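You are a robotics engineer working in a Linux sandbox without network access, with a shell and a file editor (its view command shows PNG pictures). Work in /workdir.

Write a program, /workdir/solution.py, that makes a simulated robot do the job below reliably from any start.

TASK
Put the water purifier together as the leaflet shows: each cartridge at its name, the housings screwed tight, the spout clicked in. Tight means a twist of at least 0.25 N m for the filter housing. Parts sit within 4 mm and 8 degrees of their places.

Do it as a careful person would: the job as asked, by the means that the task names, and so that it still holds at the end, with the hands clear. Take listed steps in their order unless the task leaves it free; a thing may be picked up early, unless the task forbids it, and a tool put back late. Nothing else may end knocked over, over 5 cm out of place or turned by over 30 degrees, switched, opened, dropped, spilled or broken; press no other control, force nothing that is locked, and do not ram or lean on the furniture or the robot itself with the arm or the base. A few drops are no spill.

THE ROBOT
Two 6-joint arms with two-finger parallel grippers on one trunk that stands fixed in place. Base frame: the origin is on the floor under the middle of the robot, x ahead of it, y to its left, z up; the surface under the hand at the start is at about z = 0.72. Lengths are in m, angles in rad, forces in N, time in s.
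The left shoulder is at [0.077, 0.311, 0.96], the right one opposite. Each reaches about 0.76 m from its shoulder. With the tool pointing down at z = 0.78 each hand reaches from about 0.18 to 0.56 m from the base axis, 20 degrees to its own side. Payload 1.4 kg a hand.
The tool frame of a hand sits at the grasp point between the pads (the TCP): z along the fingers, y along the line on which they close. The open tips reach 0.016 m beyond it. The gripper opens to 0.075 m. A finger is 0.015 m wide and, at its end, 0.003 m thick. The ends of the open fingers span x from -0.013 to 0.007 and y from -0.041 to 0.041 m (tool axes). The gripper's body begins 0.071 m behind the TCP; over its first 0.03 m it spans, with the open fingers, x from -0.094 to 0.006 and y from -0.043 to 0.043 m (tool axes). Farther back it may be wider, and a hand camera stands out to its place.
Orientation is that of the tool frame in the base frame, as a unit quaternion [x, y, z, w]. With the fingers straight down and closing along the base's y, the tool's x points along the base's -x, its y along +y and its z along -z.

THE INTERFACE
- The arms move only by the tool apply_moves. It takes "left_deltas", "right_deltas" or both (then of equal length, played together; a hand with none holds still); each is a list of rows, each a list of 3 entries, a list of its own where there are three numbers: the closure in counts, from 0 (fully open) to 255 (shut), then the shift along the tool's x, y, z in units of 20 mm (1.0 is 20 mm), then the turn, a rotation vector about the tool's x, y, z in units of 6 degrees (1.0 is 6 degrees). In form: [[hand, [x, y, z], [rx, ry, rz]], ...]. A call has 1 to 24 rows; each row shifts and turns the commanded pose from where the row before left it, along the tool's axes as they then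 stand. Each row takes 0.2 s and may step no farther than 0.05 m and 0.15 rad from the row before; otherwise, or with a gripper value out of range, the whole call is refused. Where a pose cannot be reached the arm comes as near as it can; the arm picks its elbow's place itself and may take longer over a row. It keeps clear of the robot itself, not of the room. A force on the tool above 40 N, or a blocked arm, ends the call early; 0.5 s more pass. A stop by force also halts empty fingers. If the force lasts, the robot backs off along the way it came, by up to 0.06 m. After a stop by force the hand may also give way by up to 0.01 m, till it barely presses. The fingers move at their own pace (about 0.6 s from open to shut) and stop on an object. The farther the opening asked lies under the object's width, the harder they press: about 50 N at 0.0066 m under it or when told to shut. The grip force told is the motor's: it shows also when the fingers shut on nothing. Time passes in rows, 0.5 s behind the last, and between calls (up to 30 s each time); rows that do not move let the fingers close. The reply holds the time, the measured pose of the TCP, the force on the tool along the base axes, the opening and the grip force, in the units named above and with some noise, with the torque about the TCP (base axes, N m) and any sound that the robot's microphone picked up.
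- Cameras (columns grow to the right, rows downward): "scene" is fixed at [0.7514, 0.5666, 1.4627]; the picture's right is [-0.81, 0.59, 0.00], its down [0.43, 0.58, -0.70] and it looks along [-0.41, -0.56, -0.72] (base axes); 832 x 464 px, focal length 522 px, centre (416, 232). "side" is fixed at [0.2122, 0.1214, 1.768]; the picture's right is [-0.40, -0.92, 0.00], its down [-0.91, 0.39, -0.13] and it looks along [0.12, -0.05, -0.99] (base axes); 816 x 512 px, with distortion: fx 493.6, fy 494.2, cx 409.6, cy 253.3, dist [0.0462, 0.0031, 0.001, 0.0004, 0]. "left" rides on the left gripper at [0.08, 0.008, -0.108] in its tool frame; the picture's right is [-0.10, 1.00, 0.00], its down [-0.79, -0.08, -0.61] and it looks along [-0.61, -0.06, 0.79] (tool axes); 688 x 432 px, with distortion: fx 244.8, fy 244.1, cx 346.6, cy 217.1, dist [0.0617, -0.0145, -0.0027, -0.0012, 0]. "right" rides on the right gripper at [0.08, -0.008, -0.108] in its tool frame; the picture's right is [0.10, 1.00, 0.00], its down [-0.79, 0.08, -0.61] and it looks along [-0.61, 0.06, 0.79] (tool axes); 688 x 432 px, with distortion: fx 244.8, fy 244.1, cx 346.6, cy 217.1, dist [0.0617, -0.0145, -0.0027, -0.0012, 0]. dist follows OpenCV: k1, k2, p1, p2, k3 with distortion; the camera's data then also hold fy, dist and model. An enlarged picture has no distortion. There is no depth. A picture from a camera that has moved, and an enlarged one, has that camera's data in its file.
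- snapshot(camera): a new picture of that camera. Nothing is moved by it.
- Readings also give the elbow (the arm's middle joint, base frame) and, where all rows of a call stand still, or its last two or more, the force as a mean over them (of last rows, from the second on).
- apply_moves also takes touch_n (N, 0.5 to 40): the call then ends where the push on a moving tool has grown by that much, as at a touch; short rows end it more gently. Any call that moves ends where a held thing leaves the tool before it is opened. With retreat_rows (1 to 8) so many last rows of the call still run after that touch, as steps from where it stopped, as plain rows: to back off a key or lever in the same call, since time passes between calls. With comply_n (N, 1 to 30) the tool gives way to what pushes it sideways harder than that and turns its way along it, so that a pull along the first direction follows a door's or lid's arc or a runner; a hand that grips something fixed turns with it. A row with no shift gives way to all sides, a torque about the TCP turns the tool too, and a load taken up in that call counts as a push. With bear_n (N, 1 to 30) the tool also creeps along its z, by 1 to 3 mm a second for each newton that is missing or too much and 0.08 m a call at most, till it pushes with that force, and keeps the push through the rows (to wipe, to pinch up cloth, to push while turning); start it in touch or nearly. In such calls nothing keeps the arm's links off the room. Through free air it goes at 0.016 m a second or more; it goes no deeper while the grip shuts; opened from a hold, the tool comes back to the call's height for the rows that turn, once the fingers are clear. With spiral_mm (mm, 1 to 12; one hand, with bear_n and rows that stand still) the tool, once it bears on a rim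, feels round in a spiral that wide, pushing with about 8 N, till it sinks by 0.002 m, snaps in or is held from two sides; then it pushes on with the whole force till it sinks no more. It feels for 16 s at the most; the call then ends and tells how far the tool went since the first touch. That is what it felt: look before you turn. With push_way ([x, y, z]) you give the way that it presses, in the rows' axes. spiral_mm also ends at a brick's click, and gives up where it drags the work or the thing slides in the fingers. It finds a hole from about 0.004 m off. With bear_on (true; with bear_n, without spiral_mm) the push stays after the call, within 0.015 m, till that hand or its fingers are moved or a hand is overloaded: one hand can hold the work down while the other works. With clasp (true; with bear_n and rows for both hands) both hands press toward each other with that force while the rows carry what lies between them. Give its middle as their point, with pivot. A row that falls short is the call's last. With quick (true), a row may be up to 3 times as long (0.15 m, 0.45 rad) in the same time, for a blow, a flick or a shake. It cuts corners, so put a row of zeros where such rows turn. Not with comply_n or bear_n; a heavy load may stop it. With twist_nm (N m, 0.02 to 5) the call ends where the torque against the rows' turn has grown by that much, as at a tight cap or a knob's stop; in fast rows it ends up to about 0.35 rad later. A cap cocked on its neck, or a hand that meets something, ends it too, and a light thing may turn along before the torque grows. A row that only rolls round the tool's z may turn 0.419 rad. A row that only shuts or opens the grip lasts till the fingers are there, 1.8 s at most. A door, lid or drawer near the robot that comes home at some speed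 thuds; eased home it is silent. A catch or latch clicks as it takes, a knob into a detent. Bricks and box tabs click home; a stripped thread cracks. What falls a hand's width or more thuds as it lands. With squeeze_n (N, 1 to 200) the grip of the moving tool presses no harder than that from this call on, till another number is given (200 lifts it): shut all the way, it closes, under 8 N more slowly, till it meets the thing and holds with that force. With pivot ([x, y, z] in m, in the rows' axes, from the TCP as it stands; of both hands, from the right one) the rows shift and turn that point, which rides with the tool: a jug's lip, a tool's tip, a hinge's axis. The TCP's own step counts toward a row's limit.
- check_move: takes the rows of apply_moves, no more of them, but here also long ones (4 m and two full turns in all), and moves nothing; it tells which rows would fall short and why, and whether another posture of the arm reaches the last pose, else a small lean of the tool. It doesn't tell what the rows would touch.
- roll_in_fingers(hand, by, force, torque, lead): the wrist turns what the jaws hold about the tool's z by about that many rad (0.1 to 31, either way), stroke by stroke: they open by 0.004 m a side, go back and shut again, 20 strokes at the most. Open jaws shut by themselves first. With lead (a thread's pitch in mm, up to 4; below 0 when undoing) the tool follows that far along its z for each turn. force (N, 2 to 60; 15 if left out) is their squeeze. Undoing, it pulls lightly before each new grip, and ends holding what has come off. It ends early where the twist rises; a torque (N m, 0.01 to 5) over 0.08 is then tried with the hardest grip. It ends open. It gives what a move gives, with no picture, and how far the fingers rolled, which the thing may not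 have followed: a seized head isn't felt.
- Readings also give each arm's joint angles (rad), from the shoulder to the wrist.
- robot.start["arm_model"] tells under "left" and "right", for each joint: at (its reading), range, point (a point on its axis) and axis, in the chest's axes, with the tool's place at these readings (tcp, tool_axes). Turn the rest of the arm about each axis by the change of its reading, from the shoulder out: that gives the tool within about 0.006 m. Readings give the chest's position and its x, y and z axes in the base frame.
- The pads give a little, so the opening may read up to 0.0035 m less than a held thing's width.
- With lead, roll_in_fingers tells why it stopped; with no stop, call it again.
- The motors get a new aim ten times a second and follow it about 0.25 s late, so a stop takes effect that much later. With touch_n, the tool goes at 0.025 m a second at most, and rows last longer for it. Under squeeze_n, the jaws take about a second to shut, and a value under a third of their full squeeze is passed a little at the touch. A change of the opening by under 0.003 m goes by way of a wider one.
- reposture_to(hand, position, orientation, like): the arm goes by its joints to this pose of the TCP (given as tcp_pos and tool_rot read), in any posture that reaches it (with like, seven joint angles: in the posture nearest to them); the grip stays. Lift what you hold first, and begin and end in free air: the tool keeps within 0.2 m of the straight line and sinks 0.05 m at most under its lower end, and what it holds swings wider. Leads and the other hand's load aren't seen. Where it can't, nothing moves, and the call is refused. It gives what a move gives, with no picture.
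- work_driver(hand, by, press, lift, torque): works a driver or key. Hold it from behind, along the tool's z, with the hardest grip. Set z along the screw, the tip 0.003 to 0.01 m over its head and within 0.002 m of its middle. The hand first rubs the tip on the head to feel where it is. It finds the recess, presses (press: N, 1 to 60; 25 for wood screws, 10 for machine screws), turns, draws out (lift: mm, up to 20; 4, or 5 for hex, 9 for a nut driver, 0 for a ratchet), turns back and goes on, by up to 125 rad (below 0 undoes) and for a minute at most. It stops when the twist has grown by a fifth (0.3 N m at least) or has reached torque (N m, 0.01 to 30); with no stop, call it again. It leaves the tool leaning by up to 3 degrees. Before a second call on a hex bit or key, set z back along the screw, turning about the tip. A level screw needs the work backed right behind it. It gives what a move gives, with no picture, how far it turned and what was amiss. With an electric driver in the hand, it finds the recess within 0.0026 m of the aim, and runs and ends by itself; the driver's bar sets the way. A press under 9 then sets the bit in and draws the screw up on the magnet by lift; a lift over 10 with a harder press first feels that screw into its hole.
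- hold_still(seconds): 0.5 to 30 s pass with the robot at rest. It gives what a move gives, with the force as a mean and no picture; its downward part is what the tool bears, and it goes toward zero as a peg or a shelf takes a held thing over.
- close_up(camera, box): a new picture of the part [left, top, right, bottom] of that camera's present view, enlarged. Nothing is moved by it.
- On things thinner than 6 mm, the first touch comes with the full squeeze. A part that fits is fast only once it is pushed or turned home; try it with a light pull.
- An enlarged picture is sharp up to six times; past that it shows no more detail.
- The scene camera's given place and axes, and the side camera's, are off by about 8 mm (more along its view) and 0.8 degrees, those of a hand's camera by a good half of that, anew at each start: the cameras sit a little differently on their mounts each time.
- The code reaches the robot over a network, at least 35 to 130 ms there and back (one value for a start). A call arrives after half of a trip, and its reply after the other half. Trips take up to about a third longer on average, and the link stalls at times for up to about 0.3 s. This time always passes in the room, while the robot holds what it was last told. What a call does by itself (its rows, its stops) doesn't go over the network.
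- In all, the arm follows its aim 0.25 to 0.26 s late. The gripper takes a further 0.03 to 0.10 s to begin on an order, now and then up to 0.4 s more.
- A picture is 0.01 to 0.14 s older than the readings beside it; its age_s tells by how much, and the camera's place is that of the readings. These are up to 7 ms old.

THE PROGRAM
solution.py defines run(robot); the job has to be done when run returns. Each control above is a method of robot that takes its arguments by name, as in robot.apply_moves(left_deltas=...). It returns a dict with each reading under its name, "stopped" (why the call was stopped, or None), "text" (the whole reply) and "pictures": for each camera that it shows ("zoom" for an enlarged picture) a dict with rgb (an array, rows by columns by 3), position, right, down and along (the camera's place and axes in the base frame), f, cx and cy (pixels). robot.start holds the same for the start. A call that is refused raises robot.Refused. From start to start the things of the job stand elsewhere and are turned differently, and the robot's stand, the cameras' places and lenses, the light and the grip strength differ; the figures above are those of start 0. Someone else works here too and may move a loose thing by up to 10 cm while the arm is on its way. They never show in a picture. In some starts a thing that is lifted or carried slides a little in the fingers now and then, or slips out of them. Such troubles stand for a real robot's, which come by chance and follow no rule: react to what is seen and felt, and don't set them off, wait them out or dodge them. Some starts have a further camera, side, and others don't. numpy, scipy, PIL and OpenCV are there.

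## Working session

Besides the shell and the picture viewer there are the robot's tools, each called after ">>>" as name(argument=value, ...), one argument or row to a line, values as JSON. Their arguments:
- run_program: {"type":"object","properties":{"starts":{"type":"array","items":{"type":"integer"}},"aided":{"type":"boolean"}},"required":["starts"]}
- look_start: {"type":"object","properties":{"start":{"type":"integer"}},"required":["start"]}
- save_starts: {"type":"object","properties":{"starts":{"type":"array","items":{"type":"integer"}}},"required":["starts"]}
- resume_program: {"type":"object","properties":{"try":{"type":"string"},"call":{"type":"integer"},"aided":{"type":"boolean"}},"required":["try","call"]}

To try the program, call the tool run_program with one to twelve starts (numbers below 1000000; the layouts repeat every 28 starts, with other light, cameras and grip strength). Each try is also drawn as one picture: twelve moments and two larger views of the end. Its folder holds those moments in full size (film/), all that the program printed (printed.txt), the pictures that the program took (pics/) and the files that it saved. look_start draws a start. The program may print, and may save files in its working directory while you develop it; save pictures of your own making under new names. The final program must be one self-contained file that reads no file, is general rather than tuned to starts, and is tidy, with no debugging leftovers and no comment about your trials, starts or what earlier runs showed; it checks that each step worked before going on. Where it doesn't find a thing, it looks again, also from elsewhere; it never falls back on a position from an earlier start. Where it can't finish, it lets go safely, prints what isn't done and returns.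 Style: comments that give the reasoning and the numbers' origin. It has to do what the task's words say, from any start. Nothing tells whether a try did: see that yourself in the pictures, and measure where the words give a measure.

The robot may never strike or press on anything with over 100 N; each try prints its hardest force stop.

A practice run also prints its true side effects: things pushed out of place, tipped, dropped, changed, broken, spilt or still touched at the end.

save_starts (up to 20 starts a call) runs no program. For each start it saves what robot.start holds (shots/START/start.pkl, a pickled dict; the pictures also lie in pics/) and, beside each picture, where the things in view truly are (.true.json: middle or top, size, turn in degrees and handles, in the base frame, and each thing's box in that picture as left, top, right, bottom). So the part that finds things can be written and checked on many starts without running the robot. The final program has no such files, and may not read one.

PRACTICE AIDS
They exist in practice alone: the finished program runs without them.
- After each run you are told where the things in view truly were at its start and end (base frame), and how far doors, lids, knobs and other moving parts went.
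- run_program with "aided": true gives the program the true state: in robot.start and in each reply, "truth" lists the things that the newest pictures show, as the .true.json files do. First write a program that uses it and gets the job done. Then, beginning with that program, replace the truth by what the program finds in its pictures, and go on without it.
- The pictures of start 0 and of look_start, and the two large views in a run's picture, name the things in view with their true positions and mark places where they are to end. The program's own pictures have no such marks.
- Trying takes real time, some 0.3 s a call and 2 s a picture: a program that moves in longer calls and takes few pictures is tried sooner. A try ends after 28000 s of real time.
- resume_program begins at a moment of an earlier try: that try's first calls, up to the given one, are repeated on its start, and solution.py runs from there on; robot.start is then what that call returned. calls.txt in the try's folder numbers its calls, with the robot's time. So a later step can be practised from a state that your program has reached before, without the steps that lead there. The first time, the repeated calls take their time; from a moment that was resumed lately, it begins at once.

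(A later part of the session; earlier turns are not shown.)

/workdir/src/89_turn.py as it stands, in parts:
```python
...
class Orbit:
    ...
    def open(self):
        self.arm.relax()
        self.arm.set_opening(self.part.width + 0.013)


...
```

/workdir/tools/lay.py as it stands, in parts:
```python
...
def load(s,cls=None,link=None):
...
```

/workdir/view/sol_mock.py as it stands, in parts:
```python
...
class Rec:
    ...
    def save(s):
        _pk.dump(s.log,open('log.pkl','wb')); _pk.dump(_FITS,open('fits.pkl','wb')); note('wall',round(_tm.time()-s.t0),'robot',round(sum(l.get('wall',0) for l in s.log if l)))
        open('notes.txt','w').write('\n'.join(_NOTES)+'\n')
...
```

```bash
cd /workdir; ls runs/044_start221/pics/*.png | sed 's/.*\///' | sort -n | tail -60 | tr '\n' ' '; python3 - <<'E'
import glob,os
from PIL import Image, ImageDraw
fs=sorted(glob.glob('runs/044_start221/pics/*_zoom.png'),key=lambda f:int(os.path.basename(f).split('_')[0]))
fs=fs[-16:]
W=400;H=260
im=Image.new('RGB',(W*4,H*4))
for i,f in enumerate(fs):
    a=Image.open(f).convert('RGB'); a.thumbnail((W,H)); ImageDraw.Draw(a).text((3,3),os.path.basename(f),fill=(255,255,0)); im.paste(a,(i%4*W,i//4*H))
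im.save('view/a.png')
E
cat src/80_eyes.py src/84_survey.py src/90_job.py
```

```text
865_zoom.png 868_zoom.png 876_zoom.png 885_zoom.png 893_zoom.png 901_zoom.png 909_zoom.png 918_zoom.png 926_zoom.png 934_zoom.png 942_zoom.png 954_zoom.png 964_zoom.png 980_zoom.png 988_zoom.png 994_zoom.png 999_zoom.png 1001_zoom.png 1005_zoom.png 1007_zoom.png 1010_zoom.png 1024_zoom.png 1025_zoom.png 1029_zoom.png 1032_zoom.png 1034_zoom.png 1037_zoom.png 1051_zoom.png 1069_zoom.png 1070_zoom.png 1074_zoom.png 1077_zoom.png 1079_zoom.png 1082_zoom.png 1096_zoom.png 1097_zoom.png 1101_zoom.png 1104_zoom.png 1106_zoom.png 1109_zoom.png 1117_zoom.png 1120_zoom.png 1121_zoom.png 1125_zoom.png 1128_zoom.png 1130_zoom.png 1133_zoom.png 1144_zoom.png 1157_zoom.png 1163_zoom.png 1164_zoom.png 1168_zoom.png 1171_zoom.png 1173_zoom.png 1176_zoom.png 1191_zoom.png 1199_zoom.png 1200_zoom.png 1204_zoom.png 1207_zoom.png # ---------------------------------------------------------------- seeing

class Eyes:
    """Keeps track of where the base and the parts are."""

    def __init__(self, link):
        self.link, self.chart = link, Map()
        self.arms = [Arm(link, name) for name in SIDE]
        self.lenses = {arm: View(arm, link.readings["pictures"][arm.name]) for arm in self.arms}
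        self.base = Part("base", BASE)
        self.rings = [Part("seal ring", RING, RING_GRIP, "red", floors=TABLE + np.array([0.002, 0.016, BASE.top]))
                      for _ in range(3)]
        self.cartridges = [Part(name + " cartridge", CARTRIDGES[name], CARTRIDGE_GRIP, colour, (0, 90))
                           for name, colour in (("sediment", "white"), ("carbon", "black"), ("mineral", "green"))]
        self.plugs = [Part("end plug", PLUG, PLUG_GRIP, "yellow", (0, 53, 117, 180)) for _ in range(3)]
        self.housings = [Part("housing", HOUSING, HOUSING_GRIP, "blue", (0, 90.7)) for _ in range(3)]
        self.spout = Part("spout", STORED_SPOUT, SPOUT_GRIP, "chrome")
        self.parts = self.rings + self.cartridges + self.plugs + self.housings + [self.spout]
        self.fixtures, self.vacated, self.bare, self.span, self.tours = [], [], None, (0, 0), 0
        self.tried, self.shunned = [], []

    def tool(self, arm):
        return self.chart.tool(arm.side, arm.q)

    def where(self, part):
        if part.holder:
            return self.tool(part.holder) @ part.in_hand
        if part.mark:
            return part.mark.pose
        return None if part.seat is None else self.base.mark.pose @ part.seat

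    def known(self, *but):
        """The things whose place is known, with their poses."""
        placed = [(part, self.where(part)) for part in [self.base] + self.parts if part not in but]
        return [(part, at) for part, at in placed if at is not None]

    def picture(self, arm, points=None):
        """An enlarged picture that takes in these points of the room, or all but the lens's rim."""
        lens = self.lenses[arm]
        size, middle = lens.size * 0.884, lens.size * [0.5, 0.442]
        if points is not None:
            pixels = lens.pixels(carry(inverse(self.tool(arm) @ self.chart.on_hand(lens)), points))
            low, high = np.clip(pixels.min(0) - 12, 0, lens.size), np.clip(pixels.max(0) + 12, 0, lens.size)
            size = lens.size * np.clip(((high - low) / lens.size).max(), 0.22, 0.884)
            middle = np.clip((low + high) / 2, size / 2, lens.size - size / 2)
        box = [int(edge) for edge in (*(middle - size / 2), *(middle + size / 2))]
        view = View(arm, self.link.call("close_up", camera=arm.name, box=box)["pictures"]["zoom"])
        view.hide_hand(inverse(self.chart.on_hand(view)), 0.0015 if self.chart.fingers else 0.007)
        return view

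    def screens(self, view, part, at):
        """What may hide a part that has this pose in the view's camera frame."""
        back, middle = inverse(self.chart.camera(view)), carry(at, part.shape.middle)
        found = []
        for where, solids, bore in (screen for other, there in self.known(part) for screen in other.shape.screens(back @ there)):
            (radius, bottom, _), top = solids[0], solids[-1][2]
            centre = carry(where, Z * (bottom + top) / 2)
            wide = math.hypot(radius, (top - bottom) / 2) / length(centre) + (part.shape.reach + 0.02) / length(middle)
            if length(unit(centre) - unit(middle)) < 1.2 * wide:
                found.append((where, solids, bore))
        return found

    def sight(self, view, part, at, spread, slip=0.008, merit=lambda fit: fit.support):
        """Fit a part near the pose where it is expected in the camera frame, or return None."""
        shape, screens = part.shape, self.screens(view, part, at)
        pixel = shape.distance(inverse(at)[:3, 3]) / view.f

        def starts():
            yield view.vote(shape, at, 0.003, screens)
            slid = view.slide(shape, at, slip, screens)[0]
            # From coarse to fine, beginning at 4 mm, for when the part is also turned.
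            rough = view.fit(shape, slid, spread, screens, np.geomspace(np.clip(0.004 / pixel, 4, 24), 4, 4))
            if rough:
                yield view.vote(shape, rough.pose, 0.002, screens)
            if not rough or best is None or best.support > 0.5:
                yield view.vote(shape, best.pose if best and best.support > 0.65 else slid, 0.006, screens)

        best = None
        for start in starts():
            fit = view.fit(shape, start, spread, screens)
            if fit and fit.count >= (20 if shape is BASE else 10) and (best is None or merit(fit) > merit(best)):
                best = fit
                if merit(fit) > shape.plain:
                    break
        return best if best and best.support > shape.plain - 0.2 else None

    def sight_arch(self, view, part, rough):
        """A fit clings to the reflections along the chrome arch, so all headings within 14 degrees are tried."""
        screens = self.screens(view, part, rough.pose)
        fits = [view.fit(part.shape, at, spread_of(0.02, 0.002), screens)
                for at in rough.pose @ pose(about_z(np.radians(np.arange(-14, 15, 2))))]
        return max(filter(None, fits + [rough]),
                   key=lambda fit: fit.support + view.slide(part.shape, fit.pose, 0.0003, screens)[1])

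    def sight_mark(self, view, part, mark):
        at, spread = self.chart.expect(view, mark.pose, mark.spread + spread_of(0.03, 0.003))
        sighting = self.sight(view, part, at, spread, min(0.02, 2 * math.sqrt(spread[3, 3] + spread[4, 4])))
        if sighting and part is self.spout:
            sighting = self.sight_arch(view, part, sighting)
        note("observe", part.name, sighting and (round(sighting.support, 2), sighting.count), view=view,
             shape=part.shape, at=sighting.pose if sighting else at, screens=self.screens(view, part, at))
        return sighting

    def observe(self, view, part):
        """Add what the view shows of a thing that lies about; if it has moved, start it afresh."""
        mark = part.mark
        sighting = self.sight_mark(view, part, mark)
        if sighting is None:
            return False
        at, spread = self.chart.expect(view, mark.pose, mark.spread)
        surprise = sighting.weighed(at, spread)[0]
        note("  surprise", round(surprise, 1), "shift", (sighting.pose[:3, 3] - at[:3, 3]) * 1e3)
        if surprise > 6:
            part.mark = resting(part.shape, mark.pose, 0.01)
        self.chart.add(view, part.mark, sighting)
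        return True

    def observe_held(self, view, part, widely):
        """One picture hardly tells a part's tilt from its distance, so the fit is weighed against the
        pose in which the pads took it, unless it has clearly slid or pivoted between them."""
        on_hand, pad = self.chart.on_hand(view), part.grip.pad
        into = both(on_hand[:3, :3].T) @ lever_effect(part.grasp[:3, 3] - pad)
        firm = into @ spread_of([0.012, 0.03, 0.02], [0.0018, 0.0015, 0.0018]) @ into.T
        loose = into @ spread_of([0.012, 0.15, 0.02], [0.005, 0.0015, 0.005]) @ into.T
        grasp, best = inverse(on_hand) @ part.grasp, None

        # Chrome has false edges all over, so the spout needs more proof of having moved.
        doubt, pivot = (0.22, 0.5) if part is self.spout else (0.08 if widely else 0.15, 1)

        def merit(fit):
            return fit.support - min(doubt, 0.006 * fit.weighed(grasp, firm)[0] ** 2)

        moves = [(0, angle) for angle in (0.12, -0.12, 0.25, -0.25)]
        if widely:
            slides = 0.012 - np.arange(0, 0.03 + 0.45 * min(part.shape.height, 0.13), 0.012)
            moves += [(slide, angle) for angle in (0, 0.3, -0.3) for slide in slides if abs(slide) > 0.006]
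        slipped = [pose(about_y(pivot * angle), pad) @ shifted(part.grasp, -pad) @ pose(at=Z * slide) for slide, angle in moves]
        for guess in [part.in_hand] + slipped:
            fit = self.sight(view, part, inverse(on_hand) @ guess, 2 * firm, merit=merit)
            if fit and (best is None or merit(fit) > merit(best)):
                best, near = fit, inverse(on_hand) @ guess
            if best and merit(best) > part.shape.plain - (0.08 if widely else 0.15):
                break
        before = part.in_hand  # dev
        if best:
            surprise, at = best.weighed(grasp, firm)
            if surprise > (4 if widely else 5.5):
                at = best.weighed(near, loose)[1]
                part.grasp = on_hand @ at
            part.in_hand = on_hand @ at
        note("held", part.name, best and (round(best.support, 2), best.count, round(surprise, 1),
             difference(part.in_hand, before) * 1e3), view=view,
             shape=part.shape, at=inverse(on_hand) @ part.in_hand, screens=self.screens(view, part, inverse(on_hand) @ part.in_hand))
        return best is not None

    def look(self, arm, points, things, widely=False):
        """Take a picture of the points and bring these things up to date. Returns those seen."""
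        view = self.picture(arm, points)
        seen = [part for part in things if part.holder and self.observe_held(view, part, widely)]
        seen += [part for part in things if part.mark and self.observe(view, part)]
        if view.sightings:
            self.chart.solve()
        view.forget()
        return seen


def resting(shape, at, doubt, floor_doubt=0.004):
    """A landmark for a thing that rests near this pose, the doubts (m) being how far off it may be."""
    if shape is BASE:
        return Landmark(upright(at[0, 3], at[1, 3], TABLE, heading(at[:3, 0])),
                        spread_of([0.0005, 0.0005, 0.2], [doubt, doubt, 0.0002]))
    if stands(at):
        return Landmark(at if shape is STORED_SPOUT else pose(swing(at[:3, 2], Z) @ at[:3, :3], at[:3, 3]),
                        spread_of([0.015, 0.015, 0.2], [doubt, doubt, floor_doubt]))
    return Landmark(at, spread_of(0.1, [doubt, doubt, floor_doubt]))


def stands(at):
    return bool(at[2, 2] > 0.996)


def widened(points, margin):
    return np.vstack([points + way * margin for way in np.vstack([np.eye(3), -np.eye(3)])])


def corners(shape, at, margin=0.0):
    """Points that span a shape."""
    balls = moved_balls(at, shape.balls())
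    return widened(balls[:, :3], balls[:, 3:] + margin)


# ---------------------------------------------------------------- surveying the table

TOUR = np.array([(50, 0.33, -45), (0, 0.22, 0), (-5, 0.4, -65), (-40, 0.27, 0), (-35, 0.42, 70)])
LOOKOUTS = list(itertools.product(range(-60, 61, 15), (0.2, 0.27, 0.34, 0.41), range(-80, 81, 20)))


class Survey(Hands):
    """Finds the base and the parts by looking from above with both hands."""

    def tour(self):
        """Pictures from six lookouts of each hand; every tour takes somewhat different ones."""
        stops = list(TOUR + np.array([8, -0.015, 12]) * (0, 1, -1)[self.tours % 3])
        views = []
        # The hands go opposite ways round, so that they never meet in the middle.
        for pair in zip(stops + [PARKED], stops[::-1] + [PARKED]):
            aims = {}
            for arm, stop in zip(self.arms, pair):
                # At the outset a hand may be low, with nothing known of what stands near it.
                path = [] if self.tours or views else [arm.q - [0, 0.17, 0, -0.1, 0, 0]]
                arm.ask_opening(FULL_OPENING)
                aims[arm] = arm.lead(path + [backward(arm.side, lookout(arm.side, *stop))], 0.04)
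            self.link.play({arm: own + own[-1:] * 2 for arm, own in aims.items()})
            views += [self.picture(arm) for arm in self.arms]
        self.tours += 1
        return views

    def peer(self, points, earlier=()):
        """An enlarged picture of some points, from the lookout that is nearest and most unlike the earlier views."""
        middle = points.mean(0)
        sights = [unit(middle - self.chart.camera(view)[:3, 3]) for view in earlier]
        choices = []
        for arm in self.arms:
            lens, tools = self.lenses[arm], np.array([lookout(arm.side, *stop) for stop in LOOKOUTS])
            cameras = tools @ self.chart.on_hand(lens)
            local = carry(inverse(cameras), points)
            # The fingers fill the lower half of the picture.
            outside = np.maximum(abs(lens.pixels(local) / lens.size - [0.5, 0.26]) - [0.33, 0.2], 0).sum(2).mean(1)
            sight = middle - cameras[:, :3, 3]
            unlike = np.min([np.full(len(tools), 0.7)] + [np.linalg.norm(unit(sight) - old, axis=1) for old in sights], 0)
            costs = np.linalg.norm(sight, axis=1) - 0.3 * unlike + 3 * outside
            costs[leeway(self.chart.joints(arm.side, tools)) < 0.1] = np.inf
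            choices.append((costs.min(), arm, tools[costs.argmin()]))
        _, arm, tool = min(choices, key=lambda choice: choice[0])
        self.make_room(arm)
        self.travel(arm, tool)
        return self.picture(arm, widened(points, 0.03))

    def find_fingers(self, views):
        """The fingers show where each camera sits on its hand; in the mean of a tour only they are sharp."""
        found = {}
        for arm in self.arms:
            own = [view for view in views if view.arm is arm]
            mean, shape, given = copy.copy(own[0]), Fingers(own[0].opening), inverse(own[0].mount)
            mean.rgb = np.uint8(np.exp(sum(LOG[view.rgb] for view in own) / len(own)) - 11.5)
            # A camera is off most along its view, and at a wrong distance only one finger can be matched.
            starts = [mean.slide(shape, shifted(given, unit(given[:3, 3]) * depth), 0.015, (), 24)
                      for depth in np.linspace(-0.02, 0.02, 9)]
            sighting = mean.fit(shape, max(starts, key=lambda start: start[1])[0], spread_of(0.005, 0.008), (), (6, 4, 3, 2, 2))
            if sighting is None or sighting.support < 0.8:
                return False
            found[arm.side] = (own[0], sighting)
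        self.chart.fingers = found
        for view in views:
            view.hide_hand(found[view.arm.side][1].pose, 0.0015)
        return True

    def trace_base(self, views):
        """Sightings of a base whose necks are covered, near where it was."""
        fitted = sorted((part for part in self.parts if part.seat is not None and not part.holder), key=lambda part: part.colour)
        if not fitted:
            return []
        tried = []
        for at in Votes(views, [self.chart.camera(view) for view in views]).base_places(self.base.mark.pose, fitted):
            found = [(view, self.sight_mark(view, self.base, resting(BASE, at, 0.008))) for view in views]
            found = [(view, sighting) for view, sighting in found if sighting and sighting.support > 0.75]
            tried.append((sum(sighting.count for _, sighting in found), found))
        count, found = max(tried, key=lambda one: one[0])
        return found if count > 30 + 10 * len(views) else []

    def find_base(self, views):
        """Look for the base where it was, and else everywhere. Returns whether it was seen."""
        seen = self.base.mark and sum(self.observe(view, self.base) for view in views) > len(views) // 4
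        if not seen:
            found = self.trace_base(views) or [(view, search_base(view, self.chart.camera(view))) for view in views]
            found = [(view, sighting, self.chart.camera(view) @ sighting.pose) for view, sighting in found if sighting]
            if not found:
                return False
            # A view of one end alone can get the base the wrong way round; the fullest one decides.
            best = max(found, key=lambda one: one[1].count)[2]
            self.base.mark = resting(BASE, best, 1)
            for view, sighting, at in found:
                if at[:3, 0] @ best[:3, 0] > 0.9 and length((at - best)[:3, 3]) < 0.12:
                    self.chart.add(view, self.base.mark, sighting)
        self.chart.solve(3)
        return True

    def plainest(self, views, part, at, most):
        """The views that show a part at this pose largest, with a weight and the screens of each."""
        found = []
        for view in views:
            local = inverse(self.chart.camera(view)) @ at
            points = carry(local, part.shape.balls()[:, :3])
            found.append((view.shows(view.pixels(points)).mean() ** 2 * view.f / max(points[:, 2].mean(), 0.05), view, local))
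        found.sort(key=lambda one: -one[0])
        return [(weight, view, self.screens(view, part, local)) for weight, view, local in found[:most] if weight > 300]

    def agreement(self, shown, part, at):
        """How well the part's outline meets edges in these views, from -1 to 1."""
        scores = [weight * view.slide(part.shape, inverse(self.chart.camera(view)) @ at, 0.012, screens)[1]
                  for weight, view, screens in shown]
        return sum(scores) / (sum(weight for weight, *_ in shown) + 200)

    def vacant(self, part, at):
        balls = moved_balls(at, part.shape.balls())
        blocks = self.fixtures + [one for other, where in self.known(part) for one in other.shape.blocks(where)]
        # A ring is too thin to overlap another by much.
        twin = any(other.shape is part.shape and length((where - at)[:2, 3]) < 0.015 for other, where in self.known(part))
        return not twin and gaps(balls[:, :3], balls[:, 3], blocks).min() > -0.012

    def lies_on_base(self, part, at):
        """Whether a long part at this pose has tipped over and has its higher end over the base."""
        end = carry(inverse(self.base.mark.pose) @ at, Z * part.shape.height * (at[2, 2] > 0))
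        return abs(at[2, 2]) < 0.7 and end[2] > BASE.top + 0.01 and (abs(end[:2]) < [BASE.half_length, BASE.half_width]).all()

    def examine(self, views, part, poses):
        """Of these poses, the one that the views bear out best: the share of its outline that was
        found, a landmark for it, and the sightings."""
        shown = self.plainest(views, part, poses[0], 5)
        # A fit finds few of the chrome arch's edges, so the rough agreement tells the spout's heading better.
        tried, most = [], 1 if part is self.spout else 4
        unlike = 0.1 if part.shape is RING else 0.5
        for at in sorted(poses, key=lambda at: -self.agreement(shown[:5 - most // 2], part, at) - stands(at)):
            if len(tried) < most and all(length(difference(at, mark.pose)[:3]) > unlike for _, mark, _ in tried):
                mark = resting(part.shape, at, 0.006)
                fits = [(weight, view, self.sight_mark(view, part, mark)) for weight, view, _ in shown]
                share = sum(weight * fit.support for weight, _, fit in fits if fit) / (sum(one[0] for one in shown) + 1)
                tried.append((share, mark, [(view, fit) for _, view, fit in fits if fit]))
        note("examine", part.name, [(one[0], len(one[2]), round(math.degrees(math.acos(min(1, one[1].pose[2, 2])))), round(math.degrees(heading(one[1].pose[:3, 0])))) for one in tried], len(shown), carry(poses[0], part.shape.middle), poses[0][:3, 2])
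        # Most parts stand, so it takes clear evidence to believe that one has tipped over.
        return max(tried, key=lambda one: one[0] + 0.08 * stands(one[1].pose))

    def homed(self, view, part, at):
        """Colour may misplace a part by 0.03 m and a lying one by 25 degrees. Of such poses on the
        table, the one whose outline this view shows best."""
        camera, middle = self.chart.camera(view), carry(at, part.shape.middle)
        screens = self.screens(view, part, inverse(camera) @ at)
        turned = about_axis(middle, at, np.linspace(-0.48, 0.48, 13)) if abs(at[2, 2]) < 0.9 else [at]
        slid, _ = max((view.slide(part.shape, inverse(camera) @ one, 0.03, screens, 16) for one in turned),
                      key=lambda one: one[1])
        sight = carry(camera @ slid, part.shape.middle) - camera[:3, 3]
        return shifted(camera @ slid, sight * ((middle - camera[:3, 3])[2] / sight[2] - 1))

    def confirm(self, views, part, places):
        """Check a place by its edges, with closer looks while there is doubt."""
        at, close = places[0][1], []
        poses = part.rivals(at)
        poses += [other for _, other in places[1:4] if length((other - at)[:3, 3]) < 0.1 and abs(other[2, 2] - at[2, 2]) > 0.5]
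        while True:
            share, mark, fits = self.examine(views + close, part, poses)
            # From afar other things pass for the chrome spout, and a standing plug for a tipped one.
            tricky = part is self.spout or part.shape is PLUG and not stands(mark.pose)
            enough = len(close) == 2 or len(fits) > 2 - len(close) and (close or not tricky)
            if enough and share > (0.75, part.shape.plain - 0.1, 0.55)[len(close)]:
                part.mark = mark
                for view, fit in fits:
                    self.chart.add(view, mark, fit)
                return
            if len(close) == 2 or close and not any(view in close for view, _ in fits) and share < 0.3:
                return
            points = np.vstack([corners(part.shape, rival) for rival in part.rivals(mark.pose)[::4]])
            close.append(self.peer(points, close + [view for view, _ in fits[:2]]))
            if part is not self.spout:
                poses += part.rivals(self.homed(close[-1], part, mark.pose))

    def locate(self, views, votes, alike):
        """Find parts of one kind: colour says where they may be, edges confirm it."""
        kind = alike[0]
        places = votes.candidates(kind.shape, kind.colour, kind.stances(24), 120)
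        if kind in self.cartridges + self.housings:
            # With one end fallen onto the base, which is 0.03 m high, it lies at a slant of about 18 degrees.
            places += [place for place in votes.candidates(kind.shape, kind.colour, kind.stances(24, [72]), 12)
                       if self.lies_on_base(kind, place[1])]
        places = [(score, at) for score, at in places if score > 0.18 and self.vacant(kind, at)]
        places.sort(key=lambda place: -place[0])
        # The white cartridge's sides may take on the wood's colour, so weak places get their chance too.
        places = [(score + self.agreement(self.plainest(views, kind, at, 3), kind, at), at)
                  for score, at in places[:40] if score > (0.35 if kind.colour == "white" else 0.5) * places[0][0]]
        places.sort(key=lambda place: -place[0])
        for _ in range(len(alike) + 3):
            part = next((part for part in alike if not part.mark), None)
            places = [place for place in places if part and place[0] > 0.6 and self.vacant(part, place[1])]
            if not places:
                break
            note("candidate", part.name, [place[0] for place in places[:4]])
            self.confirm(views, part, places)
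            places = places[1:]
        self.chart.solve(2)

    def missing(self):
        return [part for part in self.parts if self.where(part) is None]

    def take_stock(self, views):
        """Find the leaflet, the parts that are missing and the bare table in these views."""
        # Each kind that is found improves the calibration for the fainter ones after it.
        for colours in (("red", "green", "black", "blue"), ("yellow", "white", "chrome")):
            votes = Votes(views, [self.chart.camera(view) for view in views])
            facing = [upright(0, 0, TABLE, yaw) for yaw in np.radians(np.arange(-120, -59, 3))]
            [(score, at)] = votes.candidates(LEAFLET, "ink", facing, 1)
            note("leaflet", score, at[:3, 3], heading(at[:3, 0]))
            self.fixtures = LEAFLET.blocks(at) if score > 0.5 else self.fixtures
            for colour in colours:
                alike = [part for part in self.missing() if part.colour == colour]
                if alike:
                    self.locate(views, votes, alike)
        self.bare = votes.bare_table()
        sides = [*self.span, *(carry(at, part.shape.middle)[1] for part, at in self.known())]
        self.span = min(sides), max(sides)

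    def survey(self):
        """Find the base and all that lies about; with something missing, look again from elsewhere."""
        views = []
        for attempt in range(3):
            for arm in self.arms:
                if self.tours:
                    self.park(arm)
            fresh = self.tour()
            views += fresh
            if not attempt:
                for part in self.parts:
                    part.mark = None
            if (self.chart.fingers or self.find_fingers(views)) and self.find_base(fresh):
                self.take_stock(views)
                if not self.missing():
                    break
        for view in views:
            view.forget()
        if not self.base.mark:
            raise Trouble("the base is not to be seen")


# ---------------------------------------------------------------- the job

class Job(Plumber):
    def to_do(self):
        """The leaflet's steps that are left; within each, the neck that is hardest to reach comes first."""
        def reach(neck):
            return min(length(carry(self.base.mark.pose, [*BASE.necks[neck], 0]) - shoulder(side)) for side in SIDE.values())

        necks = sorted(range(3), key=reach, reverse=True) if self.base.mark else range(3)
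        steps = [] if self.bare is not None else [("find the parts", self.survey)]
        steps += [(f"take the fallen {part.name} off the base", self.put_aside, part)
                  for part in self.cartridges + self.housings if part.mark and self.lies_on_base(part, part.mark.pose)]
        for height, put in ((RING_SEAT, self.put_ring), (CARTRIDGE_SEAT, self.put_cartridge),
                            (PLUG_SEAT, self.put_plug), (THREAD_START, self.put_housing)):
            for neck in necks:
                # The labels read sediment, carbon, mineral, towards the socket.
                parts = {RING_SEAT: self.rings, CARTRIDGE_SEAT: self.cartridges[neck:neck + 1],
                         PLUG_SEAT: self.plugs, THREAD_START: self.housings}[height]
                seat = upright(*BASE.necks[neck], height)
                fitted = self.fitted_at(parts, seat)
                if not fitted:
                    steps.append((f"fit the {parts[0].name} at neck {neck + 1}", self.install, parts, seat, put))
                if parts is self.housings and not (fitted and fitted.tight):
                    steps.append((f"tighten the housing at neck {neck + 1}", self.tighten, seat))
        if not (self.spout_stands_square() and self.clicked()):
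            steps.append(("click the spout in, arch to the front", self.put_spout, upright(*BASE.socket, SPOUT_SEAT)))
        return steps

    def free_hands(self):
        """Set down what the hands still hold, and open them. The spout cannot stand, so it is kept."""
        for arm in self.arms:
            part = self.held_by(arm)
            if part and not self.grips(arm, part):
                self.unhand(part)
            elif part:
                self.lift(arm, part)
                if part is not self.spout:
                    self.put_aside(part)
                elif part.can_be_fitted:
                    self.reseat_spout(arm, part)
            if not self.held_by(arm) and arm.closure == 255:
                arm.relax()
                arm.set_opening(arm.opening + 0.013)
            if part is self.spout and not part.holder and part.seat is not None:
                self.see_heading(part)

    def attempt(self, mishaps, step, *arguments):
        """Do a step; after mishaps, first free the hands and take stock if need be. Returns whether it worked."""
        try:
            if mishaps and self.bare is not None:
                self.free_hands()
                if (self.missing() or mishaps > 1) and not self.spout.holder:
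                    self.survey()
            step(*arguments)
        except Trouble as trouble:
            print(f"Mishap: {trouble}.")
            note("TROUBLE", str(trouble))
            self.shunned += self.tried
            return False
        self.tried, self.shunned = [], []
        return True

    def leave(self):
        for step in (self.free_hands, self.lay_spout_down, *(functools.partial(self.park, arm) for arm in self.arms)):
            try:
                step()
            except Trouble as trouble:
                print(f"While clearing away: {trouble}.")

    def work(self):
        tries, mishaps = collections.Counter(), 0
        while self.to_do():
            name, *step = self.to_do()[0]
            tries[name] += 1
            if tries[name] > 6:
                break
            note("=====", name, self.link.readings["time_s"])
            mishaps = 0 if self.attempt(mishaps, *step) else mishaps + 1
        self.leave()
        left = "; ".join(step[0] for step in self.to_do())
        print(f"Not done: {left}." if left else "The purifier is put together.")


def run(robot):
    Job(Link(robot)).work()
```

View /workdir/view/a.png

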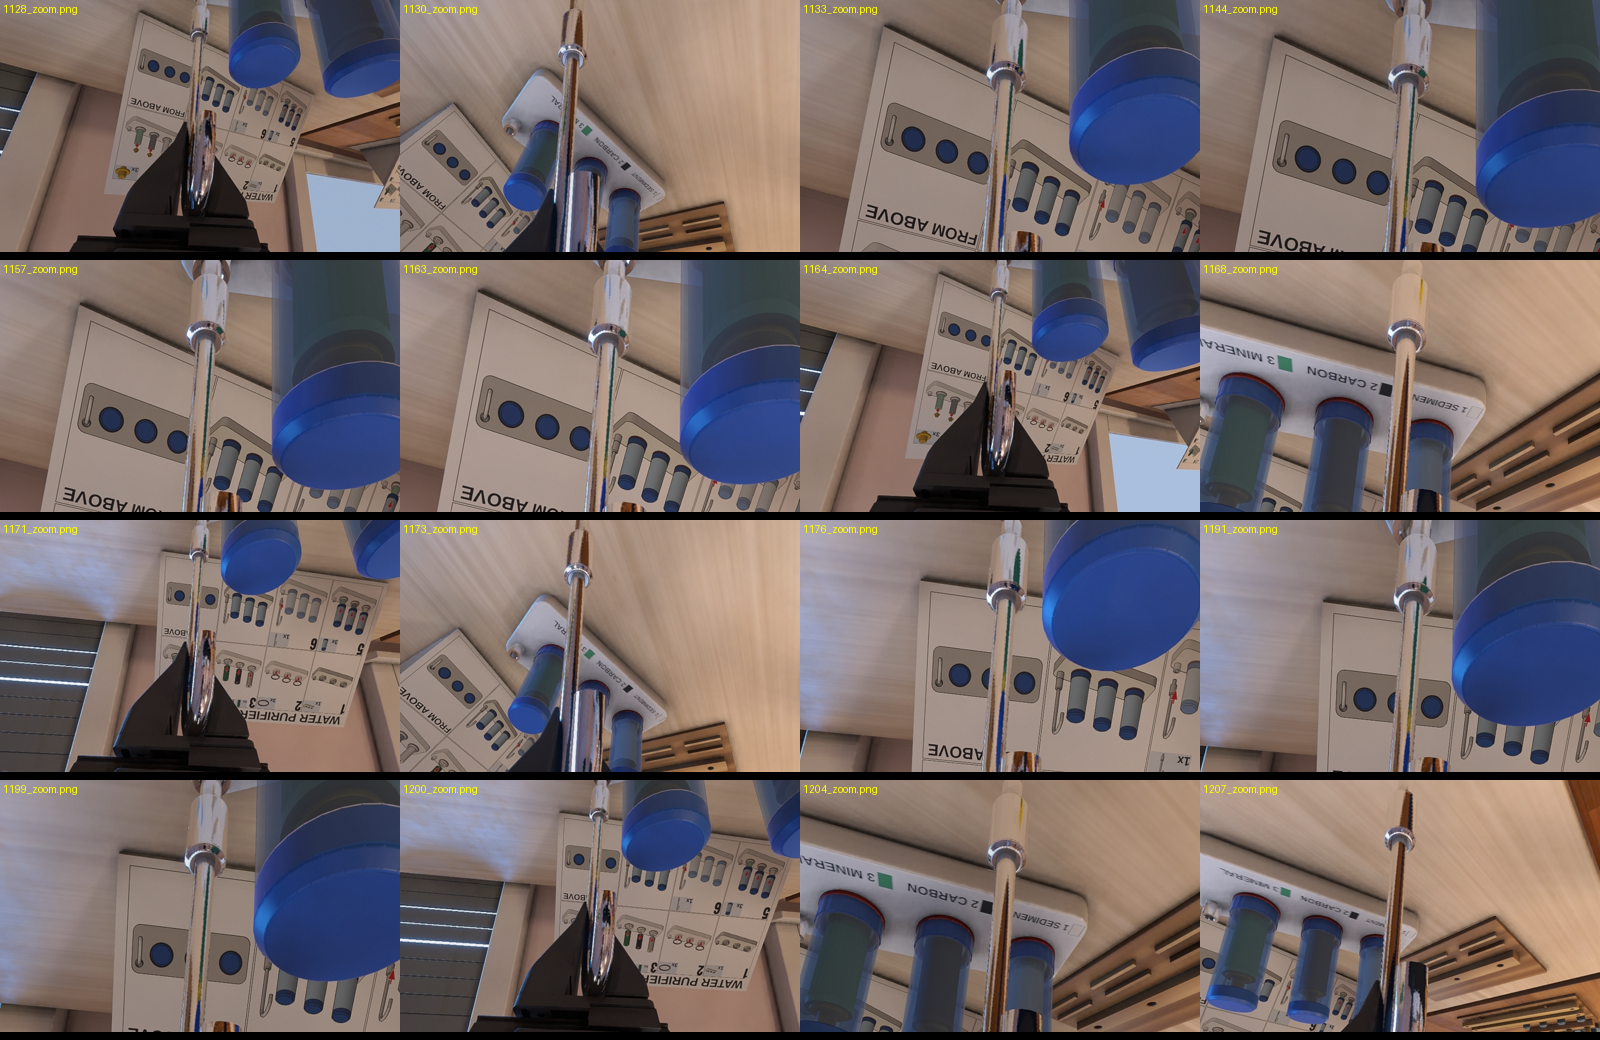

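```bash
cd /workdir; sed -n 1,120p src/88_fit.py; cat src/86_plan.py; grep -n "SPOUT_GRIP" -A6 src/70_parts.py | head -40
```

```text
# ---------------------------------------------------------------- fitting the parts

def at_height(seat, height):
    return pose(seat[:3, :3], [*seat[:2, 3], height])


class Fitter(Porter):
    """Puts parts on and into the base. Seats and entries are poses on the thing that takes the part."""

    def align(self, arm, part, anchor, entry, height, tolerance, top):
        """Hold the part this high over an entry of the anchor; returns how high it is. Each picture
        shows both, up to top over the part's foot, so the arm's own errors drop out.

        The thin spout is aimed along the arc on which the shoulder alone lowers it, since no other
        joint has to break loose on that way.
        """
        for _ in range(8):
            place, way = self.where(anchor) @ entry, arm.fall(part.in_hand[:3, 3]) if part is self.spout else -Z
            way = way / -way[2]
            if length(self.offset(part, place)[:2]) > 0.006:
                # Coming down on a slant, it could catch on the outside of the rim.
                self.settle(arm, self.over(part, place, height + 0.015), part.in_hand[:3, 3], Z, 0.003, 2)
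            self.settle(arm, self.over(part, shifted(place, -way * height)), part.in_hand[:3, 3], unit(way), 0.7 * tolerance)
            seen = self.look(arm, about_place(place, 0.034, -0.005, height + top), [part, anchor])
            if anchor not in seen and not self.look(arm, None, [anchor]):
                raise Trouble(f"the {anchor.name} is not where it was")
            if part not in seen:
                self.check_held(arm, part)
            off = self.offset(part, self.where(anchor) @ entry)
            miss = length(off + way * off[2])
            note("ALIGN", part.name, (off + way * off[2])[:2] * 1e3, off[2] * 1e3, np.degrees(self.where(part)[:2, 2]), len(seen))
            if miss < tolerance and abs(off[2] - height) < 0.0022:
                break
        if miss > 2 * tolerance + 0.0005:
            raise Trouble(f"the {part.name} does not come to rest over its place")
        return off[2]

    def push(self, arm, part, place, depth, **options):
        """Aim the held part this far below a pose; returns how deep it got. The joints are soft
        (0.35 N a mm), so a part that meets a rim is pressed with a few newtons only."""
        self.glide(arm, self.over(part, place, -depth), 0.003, **options)
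        note("PUSH", part.name, depth, self.offset(part, place) * 1e3, np.array(arm.reading("wrist_force")))
        return -self.offset(part, place)[2]

    def insert(self, arm, part, anchor, entry, depth, tolerance, top):
        """Push the held part home, depth below the entry.

        Aimed 12 mm in, a part that stands on the rim reads as under 7 mm in and one that has entered
        as over 9. On the rim it creeps towards the shoulder, so most tries aim a little farther out.
        """
        beyond = np.zeros(3)
        for out in (0.0002, 0.0012, 0, 0.002, -0.001, 0.001, 0, -0.002):
            aside = beyond + out * unit((self.where(part)[:3, 3] - shoulder(arm.side)) * [1, 1, 0])
            aim = shifted(entry, aside @ self.where(anchor)[:3, :3])
            height = self.align(arm, part, anchor, aim, 0.003, tolerance, top)
            if part is self.spout:
                arm.dip((height + 0.004) / -arm.fall(part.in_hand[:3, 3])[2])
            rim = at_height(self.where(part), (self.where(anchor) @ aim)[2, 3])
            if self.push(arm, part, rim, 0.012) > 0.0075:
                for force in (None, -4 * Z):
                    if self.push(arm, part, at_height(self.where(part), rim[2, 3]), depth + 0.001, force=force) > depth - 0.0025:
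                        return
            else:
                beyond = self.depth_error(arm, part, anchor, entry, top)
            self.push(arm, part, at_height(self.where(part), rim[2, 3]), -0.005)
        raise Trouble(f"the {part.name} does not go in")

    def depth_error(self, arm, part, anchor, entry, top):
        """The camera is least sure of how far away a part is. If one that stands on the rim seems
        to be under it (by more than the chamfer's 1.5 mm), it is seen that much too far away."""
        arm.relax()
        self.look(arm, about_place(self.where(anchor) @ entry, 0.034, -0.005, top), [part, anchor])
        under = -self.offset(part, self.where(anchor) @ entry)[2] - 0.0015
        sight = self.offset(part, self.tool(arm) @ self.chart.on_hand(self.lenses[arm]))
        note("UNDER", under * 1e3, self.offset(part, self.where(anchor) @ entry) * 1e3)
        return unit(sight) * np.clip(under, -0.003, 0.006)

    def find_at(self, part, seat, arm=None):
        """Look for a part at a seat: with this arm where it is, then from above until the part is
        seen to sit there. Its mark tells what was found."""
        # Meanwhile it counts as seated, for it may hide the base and be in an arm's way.
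        views, before, part.seat, part.mark = [], part.seat, seat, None
        try:
            while len(views) < 3 and not (part.mark and self.sits(part, seat)):
                points = corners(part.shape, self.base.mark.pose @ seat, 0.015)
                views.append(self.picture(arm, points) if arm and not views else self.peer(points, views))
                self.spot(views[-1], part, part.shape.plain - 0.06 - 0.04 * len(views))
        finally:
            part.seat = before

    def spot(self, view, part, least):
        """Bring the base and a part at its seat up to date, if this share of its outline shows."""
        if self.observe(view, self.base):
            self.chart.solve()
        if part.mark:
            self.observe(view, part)
        else:
            place = self.where(part)
            share, mark, fits = self.examine([view], part, part.rivals(place) if part.shape is RING else [place])
            if share > least:
                part.mark = mark
                self.chart.add(view, mark, fits[0][1])
        self.chart.solve()
        view.forget()

    def release(self, arm, part, seat):
        self.let_go(arm, part, self.base.mark.pose @ seat)
        self.find_at(part, seat, arm)

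    def sits(self, part, seat):
        """The task allows 4 mm and 8 degrees. A plug has up to 2.8 mm of play, with its cartridge's.
        A housing that has stayed on the neck's rim is 3.5 mm or more off at half its height."""
        off = inverse(self.base.mark.pose @ seat) @ part.mark.pose
        note("SITS", part.name, off[:3, 3] * 1e3, np.degrees(off[:2, 2]), math.degrees(heading(off[:3, 0])))
        aside = length(carry(off, HOUSING.middle * (part.shape is HOUSING))[:2])
        wide, high = {PLUG: (0.0035, 0.0025), HOUSING: (0.0024, 0.0035)}.get(part.shape, (0.0025, 0.0025))
        return aside < wide and abs(off[2, 3]) < high and off[2, 2] > 0.9976



# ---------------------------------------------------------------- planning

# One carry: the part is taken with the tool at take (in the part's frame), counts from then on as
# turned, is held by its grip's hold of that number, and goes to the pose place with the tool at put.
Carry = collections.namedtuple("Carry", "cost part arm take turned hold place put to_goal")
END_OVER_END = pose(about_x(math.pi), Z * 0.1)
LIFT, SET_DOWN_COST = 0.04, 1.2


class Planner(Survey):
    """Chooses arm and hold, and a place to set a part down where one hold cannot do it all."""

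    # How far (m) the fingers may brush what is next to a part.
    brush = 0.0

    def around(self, arm, part, at):
        """The obstacles of a hand that holds the part at this pose. What the part stands in or on
        is no wider than the part, so it is not in the fingers' way."""
        return [(frame, sizes) for frame, sizes in self.obstacles(arm, part, parked=True)
                if sizes[0] or length((frame - at)[:2, 3]) > 0.008]

    def strain(self, arm, part, at, tools, shifts=(0,), spare=0.008):
        """For a stack of tool poses at a part, the cost of going through these shifts of them with
        the fingers this much wider than the part."""
        width = part.grip.widths[0] if stands(at) else part.grip.widths.max()
        on_tool, blocks = hand_balls(width + spare), self.around(arm, part, at)
        costs = np.zeros(len(tools))
        for by in shifts:
            alive = np.flatnonzero(np.isfinite(costs))
            if len(alive):
                q = self.chart.joints(arm.side, shifted(tools, by)[alive])
                # Postures near one in which an attempt has failed cost more, so that the next one differs.
                shun = sum(np.exp(-((q - old) ** 2).sum(1) / 0.15) for other, old in self.shunned if other is arm)
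                costs[alive] = np.maximum(costs[alive], shun + ease(q, self.clearance(arm, q, on_tool, blocks) + self.brush))
        return costs + 3 * self.trespasses(tools, on_tool)

    def trespasses(self, tools, on_tool):
        """Beside the parts lie other people's things. From 0.08 m beyond the outermost part on, the
        hand had better stay 0.04 m over the table, and higher the farther out it is."""
        _, y, z = np.moveaxis(carry(tools, on_tool[:, :3]), -1, 0)
        out = np.maximum(self.span[0] - y, y - self.span[1]) + on_tool[:, 3] - 0.08
        return ((out > 0) & (z - on_tool[:, 3] < TABLE + 0.04 + 0.3 * out)).any(-1)

    def blindness(self, part, at, tools):
        """The cost of having a fitted part or the trunk between the camera and the foot of this one."""
        blocks = [one for other, where in self.known(part) if other.seat is not None and length((where - at)[:2, 3]) > 0.02
                  for one in other.shape.blocks(where)]
        foot, cameras = at[:3, 3] + Z * 0.015, carry(tools, [0.08, 0, -0.108])
        lines = foot + np.linspace(0.1, 0.8, 8)[:, None] * (cameras - foot)[..., None, :]
        return 1.5 * np.clip(1 - gaps(lines, np.zeros(8), blocks + TRUNK[:1]).min(-1) / 0.01, 0, 2)

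    def approaches(self, arm, part, at, tools):
        """The open hand comes and goes along its fingers or upright: the cost and the shift of the better way."""
        ways = np.array([-tools[:, :3, 2], np.tile(Z, (len(tools), 1))]) * part.grip.stand_off
        costs = np.array([self.strain(arm, part, at, tools, (way, way / 2)) for way in ways])
        if part is self.spout:
            # Level fingers would meet its arch.
            costs[1, tools[:, 2, 2] > -0.7] = np.inf
        return costs.min(0), ways[(costs[1] < costs[0] - 0.1).astype(int), np.arange(len(tools))]

    def table(self, part, at, spins, shifts, spare=0.008):
        """For each arm, hold and spin of the part about its axis: the cost of holding it there and
        after these shifts, and the cost of getting there. Also the tool poses."""
        tools = at @ spins @ part.grip.holds[:, None]
        holding, coming = np.full((2, 2, *tools.shape[:2]), np.inf)
        for k, arm in enumerate(self.arms):
            alive = (leeway(backward(arm.side, tools)) > 0) & (tools[..., 2, 2] < 0.1) & (abs(tools[..., 2, 1]) < 0.7)
            holding[k, alive] = self.strain(arm, part, at, tools[alive], shifts, spare)
            alive = np.isfinite(holding[k])
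            coming[k, alive] = self.approaches(arm, part, at, tools[alive])[0]
        return holding, coming, tools

    def options(self, part, at, rise=LIFT, fitting=False):
        """For each arm and hold, the cost and the tool pose of the best way to have the part at this
        pose and to take it straight up by rise."""
        *costs, tools = self.table(part, at, SPINS[:1] if part is self.spout else SPINS, (0, Z * rise, Z * rise / 2))
        # Fingers that close on a slant roll a lying part away.
        costs = np.maximum(*costs) + 3 * tools[..., 2, 1] ** 2
        if fitting:
            costs += part.grip.fitting_costs[:, None] + self.blindness(part, at, tools)
        return costs.min(2) + part.grip.costs, tools[np.arange(len(tools)), costs.argmin(2)]

    def spots(self, room, count):
        """Places on the table that are flat and free within this radius, spread over the work space."""
        grid = Grid(0.004)
        free = self.bare.copy()
        for x, y, radius in self.vacated:
            free = np.maximum(free, radius - np.hypot(grid.x - x, grid.y - y))
        flat = (free > room) & (grid.x > 0.22) & (grid.x < 0.6) & (abs(grid.y) < 0.45)
        if not flat.any():
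            return []
        points = np.column_stack([grid.x[flat], grid.y[flat], np.full(flat.sum(), TABLE + 0.01)])
        blocks = self.fixtures + TRUNK + [one for part, at in self.known() if not part.holder
                                          for one in part.shape.blocks(at)]
        gap = gaps(points, np.zeros(len(points)), blocks, 0.1) - room
        merit = np.minimum(free[flat] - room, 0.02) + 0.3 * gap - 0.06 * np.hypot(points[:, 0] - 0.33, points[:, 1])
        merit[gap < 0.005] = -np.inf
        chosen = []
        while len(chosen) < count and merit.max() > -np.inf:
            chosen.append(points[merit.argmax()] * [1, 1, 0])
            merit[np.hypot(*(points - chosen[-1])[:, :2].T) < 0.06] = -np.inf
        return chosen

    def rests(self, part, lying):
        """Poses in which the part could be set down, each with its options."""
        if lying and len(part.tilts) == 1:
            return []
        if part is self.spout:
            # It stands nowhere but in its socket, where it can wait turned.
            poses = self.base.mark.pose @ upright(*BASE.socket, SPOUT_SEAT) @ SPINS[1:]
            return [(at, *self.options(part, at, fitting=True)) for at in poses]
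        if lying:
            poses = [shifted(part.shape.stance(math.radians(tilt), yaw, TABLE), spot)
                     for spot in self.spots(max(0.6 * part.shape.reach, 0.025), 4)
                     for tilt in part.tilts if tilt % 180 for yaw in np.arange(8) * math.pi / 4]
        else:
            poses = [upright(x, y, TABLE) for x, y, _ in self.spots(part.shape.radius + 0.008, 12)]
        return [(at, *self.options(part, at)) for at in poses]

    def starts(self, part):
        """The ways to take a part: its frame's turn, and for each arm and hold the cost and the tool's pose."""
        if part.holder:
            costs = np.full((2, len(part.grip.holds)), np.inf)
            costs[self.arms.index(part.holder), part.hold] = 0
            return [(np.eye(4), costs, np.array([part.grip.holds] * 2))]
        at, found = self.where(part), []
        for turned in (np.eye(4), END_OVER_END)[:1 + (part in self.cartridges)]:
            costs, tools = self.options(part, at @ turned)
            found.append((turned, costs, inverse(at) @ tools))
        return found

    def easiest(self, parts, goal, rise):
        kind = parts[0]
        starts = [(part, *start) for part in parts for start in self.starts(part) if np.isfinite(start[1]).any()]
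        # An end is a pose, for each arm and hold the cost from there on and the tool's pose, and whether it is the goal.
        final = [] if goal is None else [(goal, *self.options(kind, goal, rise, fitting=True), True)]
        best, rests, ends = None, [], final
        for lying, good in ((None, 2.4), (False, 7), (True, 0)):
            if lying is not None:
                rests += self.rests(kind, lying) if starts else []
                for _ in range(3):
                    onward = np.min([costs for _, costs, _, _ in ends], 0) if final else None
                    ends = final + [(at, costs + SET_DOWN_COST + ((costs + onward).min() if final else 0), tools, False)
                                    for at, costs, tools in rests]
            for (part, turned, taking, takes), (place, putting, puts, to_goal) in itertools.product(starts, ends):
                total = taking + putting
                arm, hold = np.unravel_index(total.argmin(), total.shape)
                if total[arm, hold] < (best.cost if best else np.inf):
                    best = Carry(total[arm, hold], part, self.arms[arm], takes[arm, hold], turned, hold,
                                 place, puts[arm, hold], to_goal)
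            if best and best.cost < good:
                break
        return best

    def plan(self, parts, goal=None, rise=LIFT):
        """The first carry of the easiest way to get one of these like parts to a pose, or else to any
        place of rest."""
        for self.brush in (0, 0.004, 0.008):
            best = self.easiest(parts, goal, rise)
            if best:
                note("PLAN", best.part.name, best.cost, best.arm.name, math.degrees(best.part.grip.leans[best.hold]),
                     best.to_goal, best.place[:3, 3], round(math.degrees(heading((inverse(self.base.mark.pose) @ best.place)[:3, 0]))), best.place[2, 2], self.brush)
                return best
        raise Trouble(f"no hand can take the {parts[0].name} to its place")


55:SPOUT_GRIP = Grip(0.008, 50, 0.075, [(0.152, DEEP, 0)], [0, 10, 20, 25, 30, 34], [-90, 90])
56-# Its socket is so small that it just shows at the last two leans, which reach 25 and 45 mm farther.
57:SPOUT_GRIP.fitting_costs[-4:] = 2.5, 2.5, 6, 6
58-# From the arch's side, the spout's own tail hides its foot unless the hand leans by 20 degrees or better more.
59:SPOUT_GRIP.fitting_costs += np.select([SPOUT_GRIP.holds[:, 1, 0] > 0, SPOUT_GRIP.leans > 0.4, SPOUT_GRIP.leans > 0.3],
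60-                                      [0, 0.2, 0.8], np.inf)
61-# Held from the side by the middle of the shank, it leaves room for the other hand.
62:SPOUT_GRIP.extend(Grip(0.008, 50, 0.075, [(0.09, DEEP, 0)], [-76, -72], range(0, 360, 10)))
63-
64-
65-class Part:
66-    """A part lies about (mark), has been fitted (seat, a pose on the base), or is in a hand (holder,
67-    hold): it came from origin, the pads took it in the pose grasp, and it was last seen at in_hand.
68-
```

```bash
cd /workdir; for n in 000_right 1133_zoom 1163_zoom 1164_zoom 1199_zoom; do cat runs/044_start221/pics/$n.json | tr -d ' \n' | cut -c1-700; echo; done; ls runs | tail -50 | tr '\n' ' '; for r in runs/044*; do python3 -c "
import json,sys
d=json.load(open('$r/pics/000_right.json'));print('$r',{k:d[k] for k in d if k in('f','cx','cy','width','height','size')})"; done
```

```text
{"position":[0.2258,-0.1438,1.0599],"right":[-0.1066,0.9941,0.022],"down":[0.7826,0.0703,0.6185],"along":[0.6134,0.0831,-0.7854],"f":244.8,"cx":346.6,"cy":217.1,"fy":244.1,"dist":[0.0617,-0.0145,-0.0027,-0.0012,0],"model":"radial","age_s":0.026}

{"position":[0.5178,-0.2228,0.9884],"right":[-0.4351,0.8967,-0.0808],"down":[0.197,0.1823,0.9633],"along":[0.8786,0.4032,-0.256],"f":595.3,"cx":361.9,"cy":511.9,"age_s":0.04}

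{"position":[0.5163,-0.2228,0.9682],"right":[-0.4261,0.9005,-0.0862],"down":[0.1676,0.1723,0.9707],"along":[0.889,0.3991,-0.2243],"f":622.9,"cx":366.4,"cy":535.6,"age_s":0.033}

{"position":[0.5164,-0.2229,0.9682],"right":[-0.426,0.9006,-0.0858],"down":[0.1676,0.1718,0.9708],"along":[0.8891,0.3991,-0.2241],"f":286.7,"cx":345.8,"cy":244.1,"age_s":0.056}

{"position":[0.5049,-0.1791,0.9657],"right":[-0.0963,0.9936,-0.0588],"down":[0.2139,0.0784,0.9737],"along":[0.9721,0.0812,-0.2202],"f":620.6,"cx":360.4,"cy":533.7,"age_s":0.041}

038_start132 038_start133 038_start136 038_start26 038_start27 040_start16 040_start26 040_start44 040_start54 040_start82 041_start16 041_start26 041_start44 041_start54 041_start82 042_start140 042_start141 042_start143 042_start144 042_start145 042_start148 042_start149 042_start150 042_start152 042_start156 042_start165 042_start166 043_start170 043_start174 043_start179 043_start180 043_start181 043_start183 043_start184 043_start187 043_start188 043_start190 043_start191 043_start194 044_start196 044_start199 044_start203 044_start205 044_start210 044_start213 044_start214 044_start217 044_start220 044_start221 044_start223 runs/044_start196 {'f': 244.8, 'cx': 346.6, 'cy': 217.1}
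runs/044_start199 {'f': 244.8, 'cx': 346.6, 'cy': 217.1}
runs/044_start203 {'f': 244.8, 'cx': 346.6, 'cy': 217.1}
runs/044_start205 {'f': 244.8, 'cx': 346.6, 'cy': 217.1}
runs/044_start210 {'f': 244.8, 'cx': 346.6, 'cy': 217.1}
runs/044_start213 {'f': 244.8, 'cx': 346.6, 'cy': 217.1}
runs/044_start214 {'f': 244.8, 'cx': 346.6, 'cy': 217.1}
runs/044_start217 {'f': 244.8, 'cx': 346.6, 'cy': 217.1}
runs/044_start220 {'f': 244.8, 'cx': 346.6, 'cy': 217.1}
runs/044_start221 {'f': 244.8, 'cx': 346.6, 'cy': 217.1}
runs/044_start223 {'f': 244.8, 'cx': 346.6, 'cy': 217.1}
```

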